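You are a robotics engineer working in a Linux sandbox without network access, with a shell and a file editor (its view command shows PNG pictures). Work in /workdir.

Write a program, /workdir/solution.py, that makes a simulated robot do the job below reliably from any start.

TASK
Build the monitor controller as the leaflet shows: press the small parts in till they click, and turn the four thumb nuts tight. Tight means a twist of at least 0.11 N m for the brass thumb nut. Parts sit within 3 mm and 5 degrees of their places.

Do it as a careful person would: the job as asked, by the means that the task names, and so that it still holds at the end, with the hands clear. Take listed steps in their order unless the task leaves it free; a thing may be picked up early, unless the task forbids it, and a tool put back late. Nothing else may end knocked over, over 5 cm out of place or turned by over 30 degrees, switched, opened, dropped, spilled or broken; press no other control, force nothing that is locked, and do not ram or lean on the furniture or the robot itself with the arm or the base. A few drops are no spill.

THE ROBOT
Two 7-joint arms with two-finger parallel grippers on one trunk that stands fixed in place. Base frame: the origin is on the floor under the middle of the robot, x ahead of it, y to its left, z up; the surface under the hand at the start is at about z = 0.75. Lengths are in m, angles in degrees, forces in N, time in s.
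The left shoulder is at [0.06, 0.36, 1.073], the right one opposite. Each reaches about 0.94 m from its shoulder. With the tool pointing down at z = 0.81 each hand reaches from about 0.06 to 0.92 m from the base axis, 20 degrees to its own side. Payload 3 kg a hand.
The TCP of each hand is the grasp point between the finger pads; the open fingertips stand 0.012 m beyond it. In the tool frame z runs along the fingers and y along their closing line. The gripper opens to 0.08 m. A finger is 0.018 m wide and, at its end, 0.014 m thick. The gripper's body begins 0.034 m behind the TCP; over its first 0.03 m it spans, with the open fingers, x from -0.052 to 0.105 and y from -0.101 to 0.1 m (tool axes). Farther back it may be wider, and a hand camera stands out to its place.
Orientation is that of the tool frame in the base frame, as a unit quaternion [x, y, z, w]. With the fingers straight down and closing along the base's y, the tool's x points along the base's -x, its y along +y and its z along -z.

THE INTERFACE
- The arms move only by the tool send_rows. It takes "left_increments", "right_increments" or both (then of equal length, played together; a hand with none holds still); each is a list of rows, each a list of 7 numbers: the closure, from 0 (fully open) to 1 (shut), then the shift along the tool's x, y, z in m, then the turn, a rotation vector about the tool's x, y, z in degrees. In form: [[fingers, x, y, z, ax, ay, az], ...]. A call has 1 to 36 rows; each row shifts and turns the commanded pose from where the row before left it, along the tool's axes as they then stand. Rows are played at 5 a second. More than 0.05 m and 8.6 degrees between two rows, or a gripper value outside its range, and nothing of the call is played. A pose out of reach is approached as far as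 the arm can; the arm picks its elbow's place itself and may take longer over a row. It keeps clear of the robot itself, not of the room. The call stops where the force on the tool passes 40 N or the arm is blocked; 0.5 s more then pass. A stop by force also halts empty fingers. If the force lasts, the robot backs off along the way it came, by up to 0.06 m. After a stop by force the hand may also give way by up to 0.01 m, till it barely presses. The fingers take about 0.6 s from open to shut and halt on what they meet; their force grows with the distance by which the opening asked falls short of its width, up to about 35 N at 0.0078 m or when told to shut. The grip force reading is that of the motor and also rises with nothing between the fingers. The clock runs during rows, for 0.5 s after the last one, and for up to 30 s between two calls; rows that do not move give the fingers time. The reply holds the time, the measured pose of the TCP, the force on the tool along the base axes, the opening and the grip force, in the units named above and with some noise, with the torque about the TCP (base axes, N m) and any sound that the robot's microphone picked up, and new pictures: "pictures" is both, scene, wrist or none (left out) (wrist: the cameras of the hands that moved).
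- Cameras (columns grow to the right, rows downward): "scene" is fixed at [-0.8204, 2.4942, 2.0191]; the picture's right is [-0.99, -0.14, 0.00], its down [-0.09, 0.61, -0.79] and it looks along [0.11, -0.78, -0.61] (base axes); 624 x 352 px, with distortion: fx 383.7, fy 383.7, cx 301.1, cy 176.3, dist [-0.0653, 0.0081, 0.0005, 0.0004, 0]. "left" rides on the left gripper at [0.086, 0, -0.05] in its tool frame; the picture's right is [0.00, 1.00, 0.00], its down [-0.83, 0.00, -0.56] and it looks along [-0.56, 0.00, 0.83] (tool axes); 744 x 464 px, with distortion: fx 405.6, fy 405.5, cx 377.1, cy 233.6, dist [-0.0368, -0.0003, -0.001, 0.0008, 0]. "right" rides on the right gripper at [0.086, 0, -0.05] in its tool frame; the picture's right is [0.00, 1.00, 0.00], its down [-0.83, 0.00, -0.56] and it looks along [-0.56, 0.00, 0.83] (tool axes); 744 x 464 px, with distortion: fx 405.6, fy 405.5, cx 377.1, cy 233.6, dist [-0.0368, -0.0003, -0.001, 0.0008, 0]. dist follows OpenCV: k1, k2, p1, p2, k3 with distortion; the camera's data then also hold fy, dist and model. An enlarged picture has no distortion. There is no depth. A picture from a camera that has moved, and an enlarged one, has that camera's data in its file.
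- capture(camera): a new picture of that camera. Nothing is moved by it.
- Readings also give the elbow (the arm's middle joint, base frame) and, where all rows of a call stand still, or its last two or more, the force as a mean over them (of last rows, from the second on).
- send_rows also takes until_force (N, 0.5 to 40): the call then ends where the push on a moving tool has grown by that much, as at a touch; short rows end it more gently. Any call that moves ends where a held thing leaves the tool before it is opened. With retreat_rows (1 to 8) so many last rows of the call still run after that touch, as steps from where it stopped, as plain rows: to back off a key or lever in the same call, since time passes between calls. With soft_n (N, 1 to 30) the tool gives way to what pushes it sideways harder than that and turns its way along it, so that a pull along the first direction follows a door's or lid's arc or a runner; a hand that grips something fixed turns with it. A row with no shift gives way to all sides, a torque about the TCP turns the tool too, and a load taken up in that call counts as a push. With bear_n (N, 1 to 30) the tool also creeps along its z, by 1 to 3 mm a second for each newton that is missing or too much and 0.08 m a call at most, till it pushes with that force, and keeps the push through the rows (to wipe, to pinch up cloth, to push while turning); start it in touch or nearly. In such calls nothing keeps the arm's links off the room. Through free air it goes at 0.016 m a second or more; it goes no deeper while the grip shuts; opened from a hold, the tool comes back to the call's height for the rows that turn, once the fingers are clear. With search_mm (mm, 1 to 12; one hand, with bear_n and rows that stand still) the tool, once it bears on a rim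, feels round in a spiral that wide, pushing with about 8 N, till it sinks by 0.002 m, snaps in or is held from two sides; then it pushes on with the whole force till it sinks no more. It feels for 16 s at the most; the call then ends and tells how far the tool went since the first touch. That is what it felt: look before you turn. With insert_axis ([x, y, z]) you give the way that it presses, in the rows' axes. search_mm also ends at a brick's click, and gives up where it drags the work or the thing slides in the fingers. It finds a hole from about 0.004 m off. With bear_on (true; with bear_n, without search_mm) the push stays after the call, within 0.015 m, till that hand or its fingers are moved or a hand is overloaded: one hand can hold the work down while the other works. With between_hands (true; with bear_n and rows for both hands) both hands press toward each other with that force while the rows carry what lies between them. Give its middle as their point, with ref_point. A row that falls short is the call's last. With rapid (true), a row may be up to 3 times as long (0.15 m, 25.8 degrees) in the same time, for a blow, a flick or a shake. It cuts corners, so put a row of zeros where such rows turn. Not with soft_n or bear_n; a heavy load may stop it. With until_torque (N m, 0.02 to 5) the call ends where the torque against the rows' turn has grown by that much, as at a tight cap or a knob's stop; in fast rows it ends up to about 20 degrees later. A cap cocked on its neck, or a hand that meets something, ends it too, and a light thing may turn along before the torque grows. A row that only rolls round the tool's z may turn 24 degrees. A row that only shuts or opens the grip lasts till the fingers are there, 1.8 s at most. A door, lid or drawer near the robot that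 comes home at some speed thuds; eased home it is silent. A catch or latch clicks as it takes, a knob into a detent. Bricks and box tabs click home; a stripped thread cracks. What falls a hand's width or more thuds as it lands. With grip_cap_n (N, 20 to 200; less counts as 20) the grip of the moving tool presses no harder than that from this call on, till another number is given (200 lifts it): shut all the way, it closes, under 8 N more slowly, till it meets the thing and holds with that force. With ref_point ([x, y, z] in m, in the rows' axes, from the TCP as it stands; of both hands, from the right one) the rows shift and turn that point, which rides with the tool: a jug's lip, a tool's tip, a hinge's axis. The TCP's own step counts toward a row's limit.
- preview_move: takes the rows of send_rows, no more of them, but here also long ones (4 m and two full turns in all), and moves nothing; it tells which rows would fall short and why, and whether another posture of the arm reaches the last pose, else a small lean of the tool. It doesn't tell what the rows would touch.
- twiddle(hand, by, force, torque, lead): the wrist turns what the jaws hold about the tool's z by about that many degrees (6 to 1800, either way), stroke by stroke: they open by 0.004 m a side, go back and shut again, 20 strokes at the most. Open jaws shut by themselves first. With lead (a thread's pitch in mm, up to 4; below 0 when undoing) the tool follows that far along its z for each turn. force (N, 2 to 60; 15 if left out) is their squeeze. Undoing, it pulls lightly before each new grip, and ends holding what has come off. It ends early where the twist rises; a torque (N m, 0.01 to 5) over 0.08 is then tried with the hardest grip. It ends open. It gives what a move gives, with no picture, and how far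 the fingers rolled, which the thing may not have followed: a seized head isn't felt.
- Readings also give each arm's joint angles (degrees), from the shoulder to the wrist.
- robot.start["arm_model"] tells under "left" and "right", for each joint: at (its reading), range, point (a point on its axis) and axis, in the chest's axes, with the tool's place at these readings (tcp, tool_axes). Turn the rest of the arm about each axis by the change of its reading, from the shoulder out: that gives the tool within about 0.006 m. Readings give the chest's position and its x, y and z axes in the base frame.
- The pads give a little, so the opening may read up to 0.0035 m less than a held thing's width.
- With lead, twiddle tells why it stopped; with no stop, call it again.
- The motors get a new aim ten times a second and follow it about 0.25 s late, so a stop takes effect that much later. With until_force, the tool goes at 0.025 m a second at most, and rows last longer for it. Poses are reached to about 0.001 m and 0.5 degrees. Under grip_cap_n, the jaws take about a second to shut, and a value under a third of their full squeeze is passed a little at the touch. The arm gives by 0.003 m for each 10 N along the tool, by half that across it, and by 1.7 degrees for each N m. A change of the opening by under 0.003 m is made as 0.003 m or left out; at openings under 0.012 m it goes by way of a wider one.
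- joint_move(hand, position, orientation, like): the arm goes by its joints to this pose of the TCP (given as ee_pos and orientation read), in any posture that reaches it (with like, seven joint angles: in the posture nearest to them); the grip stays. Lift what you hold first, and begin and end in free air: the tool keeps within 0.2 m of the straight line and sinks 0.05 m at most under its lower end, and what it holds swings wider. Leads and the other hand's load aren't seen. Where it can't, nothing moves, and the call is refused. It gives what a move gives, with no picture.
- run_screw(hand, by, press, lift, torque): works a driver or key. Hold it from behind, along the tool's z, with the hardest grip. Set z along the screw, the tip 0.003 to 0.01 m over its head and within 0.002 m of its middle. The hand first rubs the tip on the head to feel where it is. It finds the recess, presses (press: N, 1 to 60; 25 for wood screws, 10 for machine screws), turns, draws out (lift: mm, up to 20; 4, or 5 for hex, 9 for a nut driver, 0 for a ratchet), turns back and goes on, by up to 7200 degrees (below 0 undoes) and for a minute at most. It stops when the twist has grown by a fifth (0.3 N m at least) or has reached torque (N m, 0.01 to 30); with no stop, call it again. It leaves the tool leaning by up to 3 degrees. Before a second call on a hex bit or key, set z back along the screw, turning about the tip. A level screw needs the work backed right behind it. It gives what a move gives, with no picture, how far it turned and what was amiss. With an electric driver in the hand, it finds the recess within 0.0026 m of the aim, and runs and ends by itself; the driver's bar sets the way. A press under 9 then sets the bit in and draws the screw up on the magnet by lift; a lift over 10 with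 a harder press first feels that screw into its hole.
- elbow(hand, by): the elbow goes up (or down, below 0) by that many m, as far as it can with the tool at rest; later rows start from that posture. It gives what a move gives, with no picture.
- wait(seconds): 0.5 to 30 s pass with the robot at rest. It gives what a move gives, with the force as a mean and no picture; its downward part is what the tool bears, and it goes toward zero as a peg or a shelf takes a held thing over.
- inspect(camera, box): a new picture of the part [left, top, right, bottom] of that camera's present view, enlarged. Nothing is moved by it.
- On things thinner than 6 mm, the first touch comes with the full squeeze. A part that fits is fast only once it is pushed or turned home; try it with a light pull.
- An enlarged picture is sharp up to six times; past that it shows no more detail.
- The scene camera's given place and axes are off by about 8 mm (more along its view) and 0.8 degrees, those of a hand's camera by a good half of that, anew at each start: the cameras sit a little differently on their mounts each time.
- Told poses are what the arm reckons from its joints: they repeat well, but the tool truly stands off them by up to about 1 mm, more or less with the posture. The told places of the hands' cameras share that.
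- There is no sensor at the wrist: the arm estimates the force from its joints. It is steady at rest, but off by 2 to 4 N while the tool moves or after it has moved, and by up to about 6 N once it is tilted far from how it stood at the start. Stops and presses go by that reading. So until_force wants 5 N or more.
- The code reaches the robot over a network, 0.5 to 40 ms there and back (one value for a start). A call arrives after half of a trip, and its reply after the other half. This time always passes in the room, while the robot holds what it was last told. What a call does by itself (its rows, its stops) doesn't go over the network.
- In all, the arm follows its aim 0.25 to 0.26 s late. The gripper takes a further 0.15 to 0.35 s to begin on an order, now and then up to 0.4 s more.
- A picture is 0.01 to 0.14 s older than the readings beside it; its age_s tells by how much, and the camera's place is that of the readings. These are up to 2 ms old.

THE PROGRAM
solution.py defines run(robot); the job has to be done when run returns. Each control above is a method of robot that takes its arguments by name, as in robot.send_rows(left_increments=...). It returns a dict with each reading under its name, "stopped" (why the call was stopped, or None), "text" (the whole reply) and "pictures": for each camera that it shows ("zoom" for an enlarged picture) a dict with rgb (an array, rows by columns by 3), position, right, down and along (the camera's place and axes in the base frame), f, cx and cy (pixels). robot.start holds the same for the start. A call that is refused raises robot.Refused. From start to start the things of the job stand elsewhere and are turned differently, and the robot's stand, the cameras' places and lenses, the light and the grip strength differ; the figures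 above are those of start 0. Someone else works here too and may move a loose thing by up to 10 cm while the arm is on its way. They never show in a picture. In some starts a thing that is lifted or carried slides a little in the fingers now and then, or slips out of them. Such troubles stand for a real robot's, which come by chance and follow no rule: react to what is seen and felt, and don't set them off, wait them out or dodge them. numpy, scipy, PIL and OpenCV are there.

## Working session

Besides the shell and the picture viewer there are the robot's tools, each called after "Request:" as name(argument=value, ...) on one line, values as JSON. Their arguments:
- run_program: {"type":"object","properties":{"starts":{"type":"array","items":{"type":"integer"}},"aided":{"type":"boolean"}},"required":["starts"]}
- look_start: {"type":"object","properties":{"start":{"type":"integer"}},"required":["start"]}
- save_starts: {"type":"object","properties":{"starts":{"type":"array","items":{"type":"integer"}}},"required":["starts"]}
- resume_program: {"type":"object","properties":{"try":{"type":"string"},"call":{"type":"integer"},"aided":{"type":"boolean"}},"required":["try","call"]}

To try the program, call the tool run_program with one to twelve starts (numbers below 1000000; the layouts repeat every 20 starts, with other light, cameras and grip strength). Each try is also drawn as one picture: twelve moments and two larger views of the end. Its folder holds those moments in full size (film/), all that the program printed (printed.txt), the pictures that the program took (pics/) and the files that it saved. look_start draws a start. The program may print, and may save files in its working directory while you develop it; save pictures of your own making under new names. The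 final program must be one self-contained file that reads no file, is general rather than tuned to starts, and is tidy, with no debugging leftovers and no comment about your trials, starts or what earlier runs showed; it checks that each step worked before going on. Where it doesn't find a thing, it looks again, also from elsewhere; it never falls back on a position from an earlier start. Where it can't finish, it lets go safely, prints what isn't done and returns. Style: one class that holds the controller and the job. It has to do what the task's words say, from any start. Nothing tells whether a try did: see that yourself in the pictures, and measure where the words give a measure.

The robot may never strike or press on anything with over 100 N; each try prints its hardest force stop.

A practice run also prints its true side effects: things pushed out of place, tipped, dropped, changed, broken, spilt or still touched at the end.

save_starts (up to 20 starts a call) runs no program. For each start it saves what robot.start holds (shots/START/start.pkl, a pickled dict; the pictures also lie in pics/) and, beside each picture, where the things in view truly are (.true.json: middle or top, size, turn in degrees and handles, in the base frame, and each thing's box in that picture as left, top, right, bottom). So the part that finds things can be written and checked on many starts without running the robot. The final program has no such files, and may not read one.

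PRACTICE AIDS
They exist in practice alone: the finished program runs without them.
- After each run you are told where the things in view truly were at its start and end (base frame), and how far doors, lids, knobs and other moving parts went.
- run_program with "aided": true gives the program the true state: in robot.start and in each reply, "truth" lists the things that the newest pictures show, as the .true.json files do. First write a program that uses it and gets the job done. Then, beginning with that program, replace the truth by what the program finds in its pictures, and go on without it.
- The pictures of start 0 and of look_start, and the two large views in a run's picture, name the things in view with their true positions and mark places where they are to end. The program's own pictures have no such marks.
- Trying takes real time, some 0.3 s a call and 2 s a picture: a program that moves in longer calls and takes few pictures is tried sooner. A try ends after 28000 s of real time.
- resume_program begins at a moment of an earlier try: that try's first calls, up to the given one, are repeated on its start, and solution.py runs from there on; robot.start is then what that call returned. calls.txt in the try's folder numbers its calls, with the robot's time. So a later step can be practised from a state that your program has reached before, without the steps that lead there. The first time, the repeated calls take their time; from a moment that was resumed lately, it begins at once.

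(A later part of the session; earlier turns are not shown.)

Request:
run_program(starts=[120,121,123,126,128,129,132,135,136,137], aided=true)

```text
start 120: the program ran to its end; ended at 2019 s after 1024 calls; force stops 0; side effects: none; picture: runs/065_start120/film.png
truly, at the start (base frame, m): steel controller base middle [0.551, -0.01, 0.784], turned -90.0 degrees; green controller board middle [0.428, 0.184, 0.77], turned 175.0 degrees; white spacer middle [0.646, -0.075, 0.771], turned 124.0 degrees; clear cover middle [0.57, 0.205, 0.767], turned -90.0 degrees; red firmware module middle [0.64, -0.268, 0.76], turned 104.0 degrees; yellow voltage jumper middle [0.658, -0.171, 0.761], turned 18.0 degrees; brass thumb nut middle [0.675, -0.294, 0.763], turned -65.0 degrees; brass thumb nut middle [0.589, -0.294, 0.763], turned 171.0 degrees; blue kit board middle [0.551, -0.01, 0.758], turned -90.0 degrees; leaflet middle [0.838, -0.005, 0.883], turned -90.0 degrees; yellow cloth middle [0.804, 0.422, 0.772], its own corners [[0.694, 0.391, 0.751], [0.817, 0.386, 0.751], [0.848, 0.503, 0.751], [0.775, 0.368, 0.772]], 18% lying open
truly, at the end (base frame, m): steel controller base middle [0.551, -0.011, 0.784], turned -91.0 degrees; green controller board middle [0.552, -0.01, 0.779], turned 89.0 degrees; white spacer middle [0.531, 0.053, 0.788], turned 155.0 degrees; white spacer middle [0.529, -0.073, 0.788], turned 119.0 degrees; clear cover middle [0.552, -0.011, 0.803], turned -91.0 degrees; orange fuse middle [0.549, 0.044, 0.784], turned 89.0 degrees; yellow voltage jumper middle [0.532, 0.033, 0.786], turned 89.0 degrees; brass thumb nut middle [0.531, 0.053, 0.811], turned 11.0 degrees; yellow cloth middle [0.804,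 0.422, 0.772], its own corners [[0.694, 0.391, 0.751], [0.817, 0.386, 0.751], [0.848, 0.503, 0.751], [0.775, 0.368, 0.772]], 18% lying open
66 Trouble with the board: stopped in row 2 (left hand): the held thing left the tool; the commanded pose is now 
200 Trouble with the blue module: stopped in row 6 (left hand): the held thing left the tool; the commanded pose i
401 Trouble with the red module: stopped in row 4 (right hand): the held thing left the tool; the commanded pose i
1024 END built 15 of 15 sim 2018.5 real 2621

start 121: the program ran to its end; ended at 1747 s after 856 calls; force stops 0; side effects: none; picture: runs/065_start121/film.png
truly, at the start (base frame, m): steel controller base middle [0.673, 0.005, 0.784], turned -160.0 degrees; green controller board middle [0.552, 0.198, 0.77], turned 29.0 degrees; white spacer middle [0.81, 0.374, 0.764], turned 125.0 degrees; white spacer middle [0.767, 0.442, 0.764], turned -54.0 degrees; white spacer middle [0.769, 0.117, 0.771], turned -109.0 degrees; white spacer middle [0.638, 0.117, 0.771], turned 130.0 degrees; clear cover middle [0.666, 0.26, 0.767], turned -90.0 degrees; black heat sink middle [0.492, 0.049, 0.766], turned 172.0 degrees; red firmware module middle [0.636, -0.135, 0.76], turned -121.0 degrees; blue audio module middle [0.758, -0.205, 0.76], turned 12.0 degrees; yellow voltage jumper middle [0.769, -0.125, 0.761], turned 12.0 degrees; brass thumb nut middle [0.478, -0.02, 0.758], turned 91.0 degrees; brass thumb nut middle [0.578, -0.145, 0.763], turned 117.0 degrees; brass thumb nut middle [0.656, -0.243, 0.763], turned 81.0 degrees; blue kit board middle [0.648, 0.045, 0.758], turned -90.0 degrees
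truly, at the end (base frame, m): steel controller base middle [0.674, 0.003, 0.784], turned -161.0 degrees; green controller board middle [0.675, 0.003, 0.779], turned 19.0 degrees; white spacer middle [0.741, 0.003, 0.788], turned 93.0 degrees; white spacer middle [0.727, 0.044, 0.788], turned -142.0 degrees; white spacer middle [0.608, 0.003, 0.788], turned -122.0 degrees; white spacer middle [0.622, -0.039, 0.788], turned 116.0 degrees; clear cover middle [0.675, 0.003, 0.803], turned -161.0 degrees; black heat sink middle [0.662, 0.002, 0.784], turned -161.0 degrees; red firmware module middle [0.63, -0.009, 0.786], turned -161.0 degrees; blue audio module middle [0.692, 0.012, 0.786], turned -161.0 degrees; orange fuse middle [0.725, 0.024, 0.785], turned 19.0 degrees; yellow voltage jumper middle [0.708, 0.036, 0.786], turned 18.0 degrees; brass thumb nut middle [0.726, 0.044, 0.811], turned -171.0 degrees; brass thumb nut middle [0.741, 0.003, 0.811], turned 87.0 degrees; brass thumb nut middle [0.622, -0.039, 0.811], turned 121.0 degrees; yellow cloth middle [0.904, 0.472, 0.772], its own corners [[0.794, 0.441, 0.751], [0.918, 0.435, 0.751], [0.948, 0.552, 0.751], [0.875, 0.418, 0.772]], 18% lying open
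131 Trouble with the blue module: the blue module has moved
 856 END built 15 of 15 sim 1747.4 real 2476

start 123: the program ran to its end; ended at 1807 s after 898 calls; force stops 0; side effects: none; picture: runs/065_start123/film.png
truly, at the start (base frame, m): steel controller base middle [0.592, 0.122, 0.784], turned 126.0 degrees; green controller board middle [0.534, 0.33, 0.771], turned -17.0 degrees; white spacer middle [0.654, 0.455, 0.764], turned 127.0 degrees; white spacer middle [0.736, 0.483, 0.764], turned 59.0 degrees; white spacer middle [0.661, -0.051, 0.771], turned 134.0 degrees; white spacer middle [0.734, 0.214, 0.771], turned 21.0 degrees; clear cover middle [0.657, 0.307, 0.767], turned -89.0 degrees; black heat sink middle [0.489, -0.059, 0.766], turned -131.0 degrees; red firmware module middle [0.586, -0.154, 0.76], turned 7.0 degrees; blue audio module middle [0.614, -0.191, 0.76], turned -83.0 degrees; orange fuse middle [0.813, 0.041, 0.756], turned -102.0 degrees; yellow voltage jumper middle [0.695, -0.148, 0.761], turned 81.0 degrees; brass thumb nut middle [0.797, 0.125, 0.763], turned -176.0 degrees; brass thumb nut middle [0.579, -0.081, 0.763], turned 59.0 degrees; brass thumb nut middle [0.76, -0.152, 0.763], turned -114.0 degrees; brass thumb nut middle [0.664, -0.136, 0.763], turned -106.0 degrees
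truly, at the end (base frame, m): steel controller base middle [0.583, 0.124, 0.784], turned 126.0 degrees; green controller board middle [0.583, 0.124, 0.779], turned -54.0 degrees; white spacer middle [0.603, 0.06, 0.788], turned 57.0 degrees; white spacer middle [0.638, 0.086, 0.788], turned 47.0 degrees; white spacer middle [0.564, 0.188, 0.788], turned 148.0 degrees; white spacer middle [0.529, 0.161, 0.788], turned 40.0 degrees; clear cover middle [0.584, 0.124, 0.803], turned -54.0 degrees; black heat sink middle [0.578, 0.135, 0.784], turned -54.0 degrees; orange fuse middle [0.618, 0.083, 0.784], turned -53.0 degrees; yellow voltage jumper middle [0.624, 0.102, 0.786], turned 126.0 degrees; brass thumb nut middle [0.639, 0.086, 0.811], turned 112.0 degrees; brass thumb nut middle [0.528, 0.162, 0.811], turned 47.0 degrees; brass thumb nut middle [0.564, 0.188, 0.811], turned -119.0 degrees; brass thumb nut middle [0.603, 0.06, 0.811], turned -98.0 degrees; blue kit board middle [0.643, 0.092, 0.758], turned -89.0 degrees; yellow cloth middle [0.904, 0.522, 0.772], its own corners [[0.794, 0.491, 0.751], [0.918, 0.485, 0.751], [0.948, 0.602, 0.751], [0.875, 0.468, 0.772]], 18% lying open
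284 Trouble with the fuse: the fuse isn't where it was seen
 898 END built 15 of 15 sim 1806.8 real 2478

start 126: the program ran to its end; ended at 1744 s after 838 calls; force stops 0; side effects: none; picture: runs/065_start126/film.png
truly, at the start (base frame, m): steel controller base middle [0.577, 0.132, 0.784], turned -46.0 degrees; green controller board middle [0.513, 0.31, 0.772], turned -90.0 degrees; white spacer middle [0.66, 0.411, 0.771], turned 42.0 degrees; white spacer middle [0.564, 0.405, 0.771], turned -158.0 degrees; white spacer middle [0.734, 0.106, 0.771], turned 146.0 degrees; white spacer middle [0.699, 0.195, 0.771], turned 8.0 degrees; clear cover middle [0.616, 0.31, 0.767], turned -90.0 degrees; red firmware module middle [0.562, -0.21, 0.76], turned 115.0 degrees; blue audio module middle [0.584, -0.152, 0.76], turned -174.0 degrees; orange fuse middle [0.645, 0.023, 0.76], turned 25.0 degrees; yellow voltage jumper middle [0.638, -0.236, 0.755], turned -175.0 degrees; brass thumb nut middle [0.712, -0.213, 0.763], turned -130.0 degrees; brass thumb nut middle [0.738, -0.117, 0.763], turned 107.0 degrees; brass thumb nut middle [0.626, -0.087, 0.763], turned -106.0 degrees; blue kit board middle [0.598, 0.095, 0.758], turned -90.0 degrees; yellow cloth middle [0.854, 0.522, 0.772], its own corners [[0.744, 0.491, 0.751], [0.868, 0.485, 0.751], [0.898, 0.602, 0.751], [0.825, 0.468, 0.772]], 18% lying open
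truly, at the end (base frame, m): steel controller base middle [0.57, 0.134, 0.784], turned -46.0 degrees; green controller board middle [0.569, 0.134, 0.779], turned -46.0 degrees; white spacer middle [0.629, 0.104, 0.788], turned 27.0 degrees; white spacer middle [0.541, 0.194, 0.788], turned 178.0 degrees; white spacer middle [0.598, 0.073, 0.788], turned 100.0 degrees; white spacer middle [0.51, 0.163, 0.788], turned 40.0 degrees; clear cover middle [0.569, 0.133, 0.803], turned -46.0 degrees; orange fuse middle [0.61, 0.098, 0.784], turned 134.0 degrees; yellow voltage jumper middle [0.614, 0.118, 0.786], turned -46.0 degrees; brass thumb nut middle [0.629, 0.104, 0.811], turned -39.0 degrees; brass thumb nut middle [0.598, 0.073, 0.811], turned 132.0 degrees; yellow cloth middle [0.854, 0.522, 0.772], its own corners [[0.744, 0.491, 0.751], [0.868, 0.485, 0.751], [0.898, 0.602, 0.751], [0.825, 0.468, 0.772]], 18% lying open; blue kit board middle [0.598, 0.095, 0.758], turned -90.0 degrees
334 Trouble with the jumper: the jumper has moved
 838 END built 15 of 15 sim 1744.0 real 2464

start 128: the program ran to its end; ended at 1690 s after 823 calls; force stops 0; side effects: none; picture: runs/065_start128/film.png
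truly, at the start (base frame, m): steel controller base middle [0.565, -0.061, 0.786], turned 92.0 degrees; green controller board middle [0.416, 0.184, 0.772], turned 136.0 degrees; white spacer middle [0.636, 0.247, 0.771], turned -52.0 degrees; white spacer middle [0.471, -0.059, 0.771], turned -18.0 degrees; clear cover middle [0.516, 0.21, 0.767], turned -90.0 degrees; red firmware module middle [0.452, -0.241, 0.76], turned 25.0 degrees; yellow voltage jumper middle [0.485, -0.272, 0.761], turned 26.0 degrees; brass thumb nut middle [0.619, -0.204, 0.763], turned 167.0 degrees; brass thumb nut middle [0.578, -0.199, 0.763], turned -61.0 degrees; leaflet middle [0.785, -0.019, 0.883], turned -87.0 degrees; yellow cloth middle [0.754, 0.422, 0.772], its own corners [[0.644, 0.391, 0.751], [0.767, 0.386, 0.751], [0.798, 0.503, 0.751], [0.725, 0.368, 0.772]], 18% lying open; blue kit board middle [0.498, -0.005, 0.758], turned -90.0 degrees
truly, at the end (base frame, m): steel controller base middle [0.562, -0.051, 0.784], turned 95.0 degrees; green controller board middle [0.562, -0.051, 0.779], turned 95.0 degrees; white spacer middle [0.536, 0.01, 0.788], turned -82.0 degrees; white spacer middle [0.58, 0.013, 0.788], turned -128.0 degrees; white spacer middle [0.59, -0.113, 0.788], turned 120.0 degrees; clear cover middle [0.563, -0.051, 0.803], turned -86.0 degrees; orange fuse middle [0.554, 0.003, 0.784], turned 94.0 degrees; yellow voltage jumper middle [0.538, -0.01, 0.786], turned 94.0 degrees; brass thumb nut middle [0.535, 0.01, 0.811], turned 167.0 degrees; brass thumb nut middle [0.579, 0.013, 0.811], turned -149.0 degrees; yellow cloth middle [0.754, 0.422, 0.772], its own corners [[0.644, 0.391, 0.751], [0.767, 0.386, 0.751], [0.798, 0.503, 0.751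], [0.725, 0.368, 0.772]], 18% lying open
truly, parts that move: spares box lid flap turns from 90 (shut) to 0 (open) degrees: 0 at the start, 0 to 0 on the way, 0 at the end; spares box lid turns from 90 (shut) to 0 (open) degrees: -0 at the start, -0 to -0 on the way, -0 at the end; spares box back wall turns from 90 (shut) to 0 (open) degrees: -0 at the start, -0 to -0 on the way, -0 at the end
 823 END built 15 of 15 sim 1689.7 real 2410

start 129: the program ran to its end; ended at 1912 s after 954 calls; force stops 1, the hardest at 46 N; side effects: none; picture: runs/065_start129/film.png
truly, at the start (base frame, m): steel controller base middle [0.701, 0.022, 0.784], turned -96.0 degrees; green controller board middle [0.571, 0.03, 0.764], turned -72.0 degrees; white spacer middle [0.671, 0.374, 0.764], turned 122.0 degrees; white spacer middle [0.693, 0.417, 0.764], turned -134.0 degrees; white spacer middle [0.845, 0.208, 0.771], turned 142.0 degrees; white spacer middle [0.787, -0.025, 0.771], turned 61.0 degrees; clear cover middle [0.716, 0.21, 0.767], turned -90.0 degrees; black heat sink middle [0.575, -0.098, 0.766], turned -166.0 degrees; red firmware module middle [0.724, -0.245, 0.76], turned -16.0 degrees; blue audio module middle [0.782, -0.243, 0.76], turned 72.0 degrees; orange fuse middle [0.847, -0.116, 0.76], turned -105.0 degrees; yellow voltage jumper middle [0.566, -0.243, 0.761], turned -149.0 degrees; brass thumb nut middle [0.605, 0.153, 0.763], turned -24.0 degrees; brass thumb nut middle [0.564, -0.197, 0.763], turned -169.0 degrees; brass thumb nut middle [0.706, -0.166, 0.763], turned 170.0 degrees; brass thumb nut middle [0.634, -0.303, 0.763], turned 102.0 degrees
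truly, at the end (base frame, m): steel controller base middle [0.697, 0.022, 0.784], turned -96.0 degrees; green controller board middle [0.697, 0.021, 0.779], turned -97.0 degrees; white spacer middle [0.669, -0.039, 0.788], turned 124.0 degrees; white spacer middle [0.712, -0.044, 0.788], turned -171.0 degrees; white spacer middle [0.683, 0.086, 0.788], turned 106.0 degrees; white spacer middle [0.726, 0.082, 0.788], turned 79.0 degrees; clear cover middle [0.697, 0.022, 0.803], turned -97.0 degrees; black heat sink middle [0.701, 0.033, 0.784], turned -97.0 degrees; blue audio module middle [0.697, 0.001, 0.786], turned 84.0 degrees; orange fuse middle [0.694, -0.033, 0.784], turned 84.0 degrees; yellow voltage jumper middle [0.712, -0.024, 0.786], turned 83.0 degrees; brass thumb nut middle [0.726, 0.082, 0.811], turned -45.0 degrees; brass thumb nut middle [0.712, -0.043, 0.811], turned -169.0 degrees; brass thumb nut middle [0.668, -0.038, 0.811], turned -156.0 degrees
55 Trouble with the board: stopped in row 5 (left hand): the held thing left the tool; the commanded pose is now 
354 Trouble with the fuse: the fuse has moved
872 Trouble with the nut: stopped in row 5 (right hand): the held thing left the tool; the commanded pose is now t
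 954 END built 15 of 15 sim 1912.2 real 2588

start 132: the program ran to its end; ended at 1889 s after 948 calls; force stops 0; side effects: none; picture: runs/065_start132/film.png
truly, at the start (base frame, m): steel controller base middle [0.713, 0.118, 0.784], turned -167.0 degrees; green controller board middle [0.53, 0.251, 0.769], turned -23.0 degrees; white spacer middle [0.621, 0.46, 0.764], turned 105.0 degrees; white spacer middle [0.784, 0.337, 0.771], turned 134.0 degrees; white spacer middle [0.495, 0.125, 0.771], turned 145.0 degrees; white spacer middle [0.633, 0.213, 0.771], turned 44.0 degrees; clear cover middle [0.666, 0.31, 0.767], turned -90.0 degrees; black heat sink middle [0.767, -0.046, 0.766], turned -166.0 degrees; red firmware module middle [0.588, -0.198, 0.76], turned 154.0 degrees; blue audio module middle [0.727, -0.13, 0.76], turned 42.0 degrees; orange fuse middle [0.777, 0.197, 0.76], turned 169.0 degrees; yellow voltage jumper middle [0.758, -0.107, 0.761], turned -33.0 degrees; brass thumb nut middle [0.779, 0.009, 0.763], turned 155.0 degrees; brass thumb nut middle [0.657, -0.132, 0.763], turned -36.0 degrees; brass thumb nut middle [0.586, -0.15, 0.763], turned -34.0 degrees; brass thumb nut middle [0.654, -0.183, 0.763], turned -117.0 degrees
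truly, at the end (base frame, m): steel controller base middle [0.711, 0.118, 0.784], turned -165.0 degrees; green controller board middle [0.71, 0.117, 0.779], turned 15.0 degrees; white spacer middle [0.766, 0.155, 0.788], turned 145.0 degrees; white spacer middle [0.777, 0.113, 0.788], turned 124.0 degrees; white spacer middle [0.644, 0.123, 0.788], turned 159.0 degrees; white spacer middle [0.655, 0.08, 0.788], turned 36.0 degrees; clear cover middle [0.71, 0.117, 0.803], turned 15.0 degrees; black heat sink middle [0.698, 0.117, 0.784], turned -165.0 degrees; blue audio module middle [0.728, 0.125, 0.786], turned -166.0 degrees; orange fuse middle [0.761, 0.135, 0.784], turned -165.0 degrees; yellow voltage jumper middle [0.746, 0.148, 0.786], turned -165.0 degrees; brass thumb nut middle [0.766, 0.156, 0.811], turned 83.0 degrees; brass thumb nut middle [0.655, 0.081, 0.811], turned -109.0 degrees; brass thumb nut middle [0.777, 0.113, 0.811], turned -108.0 degrees; blue kit board middle [0.648, 0.095, 0.758], turned -90.0 degrees; yellow cloth middle [0.904, 0.522, 0.772], its own corners [[0.794, 0.491, 0.751], [0.918, 0.485, 0.751], [0.948, 0.602, 0.751], [0.875, 0.468, 0.772]], 18% lying open
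 948 END built 15 of 15 sim 1889.3 real 2647

start 135: the program ran to its end; ended at 1769 s after 871 calls; force stops 0; side effects: none; picture: runs/065_start135/film.png
truly, at the start (base frame, m): steel controller base middle [0.716, 0.061, 0.784], turned -35.0 degrees; green controller board middle [0.531, 0.268, 0.77], turned -90.0 degrees; white spacer middle [0.655, 0.412, 0.764], turned -156.0 degrees; white spacer middle [0.69, 0.483, 0.764], turned -133.0 degrees; white spacer middle [0.493, 0.098, 0.771], turned -159.0 degrees; white spacer middle [0.748, 0.19, 0.771], turned -90.0 degrees; clear cover middle [0.666, 0.26, 0.767], turned -90.0 degrees; black heat sink middle [0.666, -0.084, 0.766], turned -66.0 degrees; red firmware module middle [0.596, -0.23, 0.76], turned 34.0 degrees; blue audio module middle [0.699, -0.237, 0.76], turned -15.0 degrees; orange fuse middle [0.495, -0.084, 0.76], turned -53.0 degrees; yellow voltage jumper middle [0.678, -0.197, 0.761], turned 148.0 degrees; brass thumb nut middle [0.539, 0.086, 0.763], turned 43.0 degrees; brass thumb nut middle [0.606, -0.197, 0.763], turned -136.0 degrees; brass thumb nut middle [0.683, -0.143, 0.763], turned -170.0 degrees; brass thumb nut middle [0.782, -0.261, 0.763], turned -88.0 degrees
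truly, at the end (base frame, m): steel controller base middle [0.701, 0.076, 0.784], turned -34.0 degrees; green controller board middle [0.7, 0.077, 0.779], turned -34.0 degrees; white spacer middle [0.741, 0.023, 0.788], turned 166.0 degrees; white spacer middle [0.766, 0.059, 0.788], turned -146.0 degrees; white spacer middle [0.661, 0.13, 0.788], turned -87.0 degrees; clear cover middle [0.7, 0.076, 0.803], turned -34.0 degrees; blue audio module middle [0.718, 0.068, 0.786], turned 146.0 degrees; orange fuse middle [0.747, 0.05, 0.784], turned 146.0 degrees; yellow voltage jumper middle [0.747, 0.07, 0.786], turned 146.0 degrees; brass thumb nut middle [0.765, 0.059, 0.811], turned 33.0 degrees; brass thumb nut middle [0.741, 0.023, 0.811], turned 156.0 degrees; yellow cloth middle [0.904, 0.472, 0.772], its own corners [[0.794, 0.441, 0.751], [0.917, 0.436, 0.751], [0.948, 0.553, 0.751], [0.875, 0.418, 0.772]], 18% lying open; blue kit board middle [0.648, 0.045, 0.758], turned -90.0 degrees
 871 END built 15 of 15 sim 1768.6 real 2525

start 136: the program ran to its end; ended at 2050 s after 1012 calls; force stops 0; side effects: none; picture: runs/065_start136/film.png
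truly, at the start (base frame, m): steel controller base middle [0.762, 0.096, 0.784], turned 177.0 degrees; green controller board middle [0.566, 0.322, 0.768], turned -59.0 degrees; white spacer middle [0.663, 0.319, 0.771], turned -159.0 degrees; white spacer middle [0.676, 0.457, 0.764], turned 37.0 degrees; white spacer middle [0.655, 0.001, 0.771], turned 170.0 degrees; white spacer middle [0.67, 0.203, 0.771], turned -5.0 degrees; clear cover middle [0.716, 0.31, 0.767], turned -90.0 degrees; black heat sink middle [0.53, 0.207, 0.763], turned 10.0 degrees; red firmware module middle [0.719, -0.107, 0.76], turned -161.0 degrees; blue audio module middle [0.565, -0.125, 0.76], turned 47.0 degrees; orange fuse middle [0.541, -0.055, 0.76], turned -46.0 degrees; yellow voltage jumper middle [0.8, -0.201, 0.761], turned -159.0 degrees; brass thumb nut middle [0.868, -0.009, 0.758], turned 88.0 degrees; brass thumb nut middle [0.771, -0.164, 0.763], turned -174.0 degrees; brass thumb nut middle [0.633, -0.206, 0.763], turned -119.0 degrees; brass thumb nut middle [0.672, -0.187, 0.763], turned -123.0 degrees
truly, at the end (base frame, m): steel controller base middle [0.728, 0.103, 0.784], turned 175.0 degrees; green controller board middle [0.728, 0.103, 0.779], turned -5.0 degrees; white spacer middle [0.789, 0.075, 0.788], turned -178.0 degrees; white spacer middle [0.794, 0.12, 0.788], turned 59.0 degrees; white spacer middle [0.668, 0.132, 0.788], turned -179.0 degrees; white spacer middle [0.663, 0.088, 0.788], turned -31.0 degrees; clear cover middle [0.728, 0.103, 0.803], turned -6.0 degrees; black heat sink middle [0.716, 0.108, 0.784], turned -4.0 degrees; orange fuse middle [0.782, 0.103, 0.784], turned 175.0 degrees; yellow voltage jumper middle [0.772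, 0.12, 0.786], turned 175.0 degrees; brass thumb nut middle [0.793, 0.12, 0.811], turned 19.0 degrees; brass thumb nut middle [0.789, 0.076, 0.811], turned -156.0 degrees; blue kit board middle [0.698, 0.095, 0.758], turned -90.0 degrees
240 Trouble with the red module: stopped in row 4 (right hand): the held thing left the tool; the commanded pose i
858 Trouble with the nut: the fingers shut to 12.4 mm on the nut
1012 END built 15 of 15 sim 2050.0 real 2720

start 137: the program ran to its end; ended at 2041 s after 1030 calls; force stops 0; side effects: none; picture: runs/065_start137/film.png
truly, at the start (base frame, m): steel controller base middle [0.692, 0.013, 0.784], turned 92.0 degrees; green controller board middle [0.495, 0.066, 0.764], turned -98.0 degrees; white spacer middle [0.597, 0.336, 0.771], turned -117.0 degrees; white spacer middle [0.742, 0.276, 0.771], turned -89.0 degrees; white spacer middle [0.797, 0.225, 0.771], turned -97.0 degrees; white spacer middle [0.594, 0.162, 0.771], turned -165.0 degrees; clear cover middle [0.661, 0.253, 0.767], turned -89.0 degrees; black heat sink middle [0.804, 0.081, 0.766], turned -27.0 degrees; red firmware module middle [0.616, -0.138, 0.76], turned 127.0 degrees; blue audio module middle [0.518, -0.137, 0.76], turned -49.0 degrees; orange fuse middle [0.552, -0.055, 0.76], turned -27.0 degrees; yellow voltage jumper middle [0.605, -0.169, 0.761], turned -176.0 degrees; brass thumb nut middle [0.803, -0.064, 0.763], turned -115.0 degrees; brass thumb nut middle [0.608, -0.246, 0.763], turned -14.0 degrees; brass thumb nut middle [0.563, -0.216, 0.763], turned -42.0 degrees; brass thumb nut middle [0.69, -0.187, 0.763], turned 14.0 degrees
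truly, at the end (base frame, m): steel controller base middle [0.691, 0.012, 0.784], turned 92.0 degrees; green controller board middle [0.691, 0.012, 0.779], turned -88.0 degrees; white spacer middle [0.667, 0.074, 0.788], turned -148.0 degrees; white spacer middle [0.712, 0.075, 0.788], turned -141.0 degrees; white spacer middle [0.671, -0.052, 0.788], turned -82.0 degrees; white spacer middle [0.716, -0.051, 0.788], turned -177.0 degrees; clear cover middle [0.692, 0.011, 0.803], turned -88.0 degrees; black heat sink middle [0.693, 0.024, 0.784], turned -88.0 degrees; blue audio module middle [0.694, -0.008, 0.786], turned 92.0 degrees; orange fuse middle [0.696, -0.042, 0.784], turned 92.0 degrees; yellow voltage jumper middle [0.712, -0.03, 0.786], turned 92.0 degrees; brass thumb nut middle [0.715, -0.051, 0.811], turned -130.0 degrees; brass thumb nut middle [0.671, -0.052, 0.811], turned 72.0 degrees; yellow cloth middle [0.904, 0.472, 0.772], its own corners [[0.794, 0.441, 0.751], [0.917, 0.436, 0.751], [0.948, 0.553, 0.751], [0.875, 0.418, 0.772]], 18% lying open; blue kit board middle [0.646, 0.037, 0.758], turned -89.0 degrees
370 Trouble with the jumper: stopped in row 6 (right hand): the held thing left the tool; the commanded pose is no
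657 Trouble with the cover: the cover isn't home
763 Trouble with the nut: stopped in row 5 (right hand): the held thing left the tool; the commanded pose is now t
1030 END built 15 of 15 sim 2041.1 real 2683
```

```bash
cd /workdir; ls; wc -l src/*.py; ls runs | tail -15
```

```text
core.py
dev
mk.py
pics
res.py
runs
shots
solution.py
src
src_045
src_053
src_060
src_061
src_062
start0
sub.py
tmp
   82 src/00_head.py
  114 src/10_shapes.py
   92 src/15_parts.py
  124 src/20_vision.py
  252 src/25_search.py
  204 src/30_hand.py
  806 src/40_builder.py
 1674 total
062_start114
062_start117
062_start119
063_start12
064_start94
065_start120
065_start121
065_start123
065_start126
065_start128
065_start129
065_start132
065_start135
065_start136
065_start137
```

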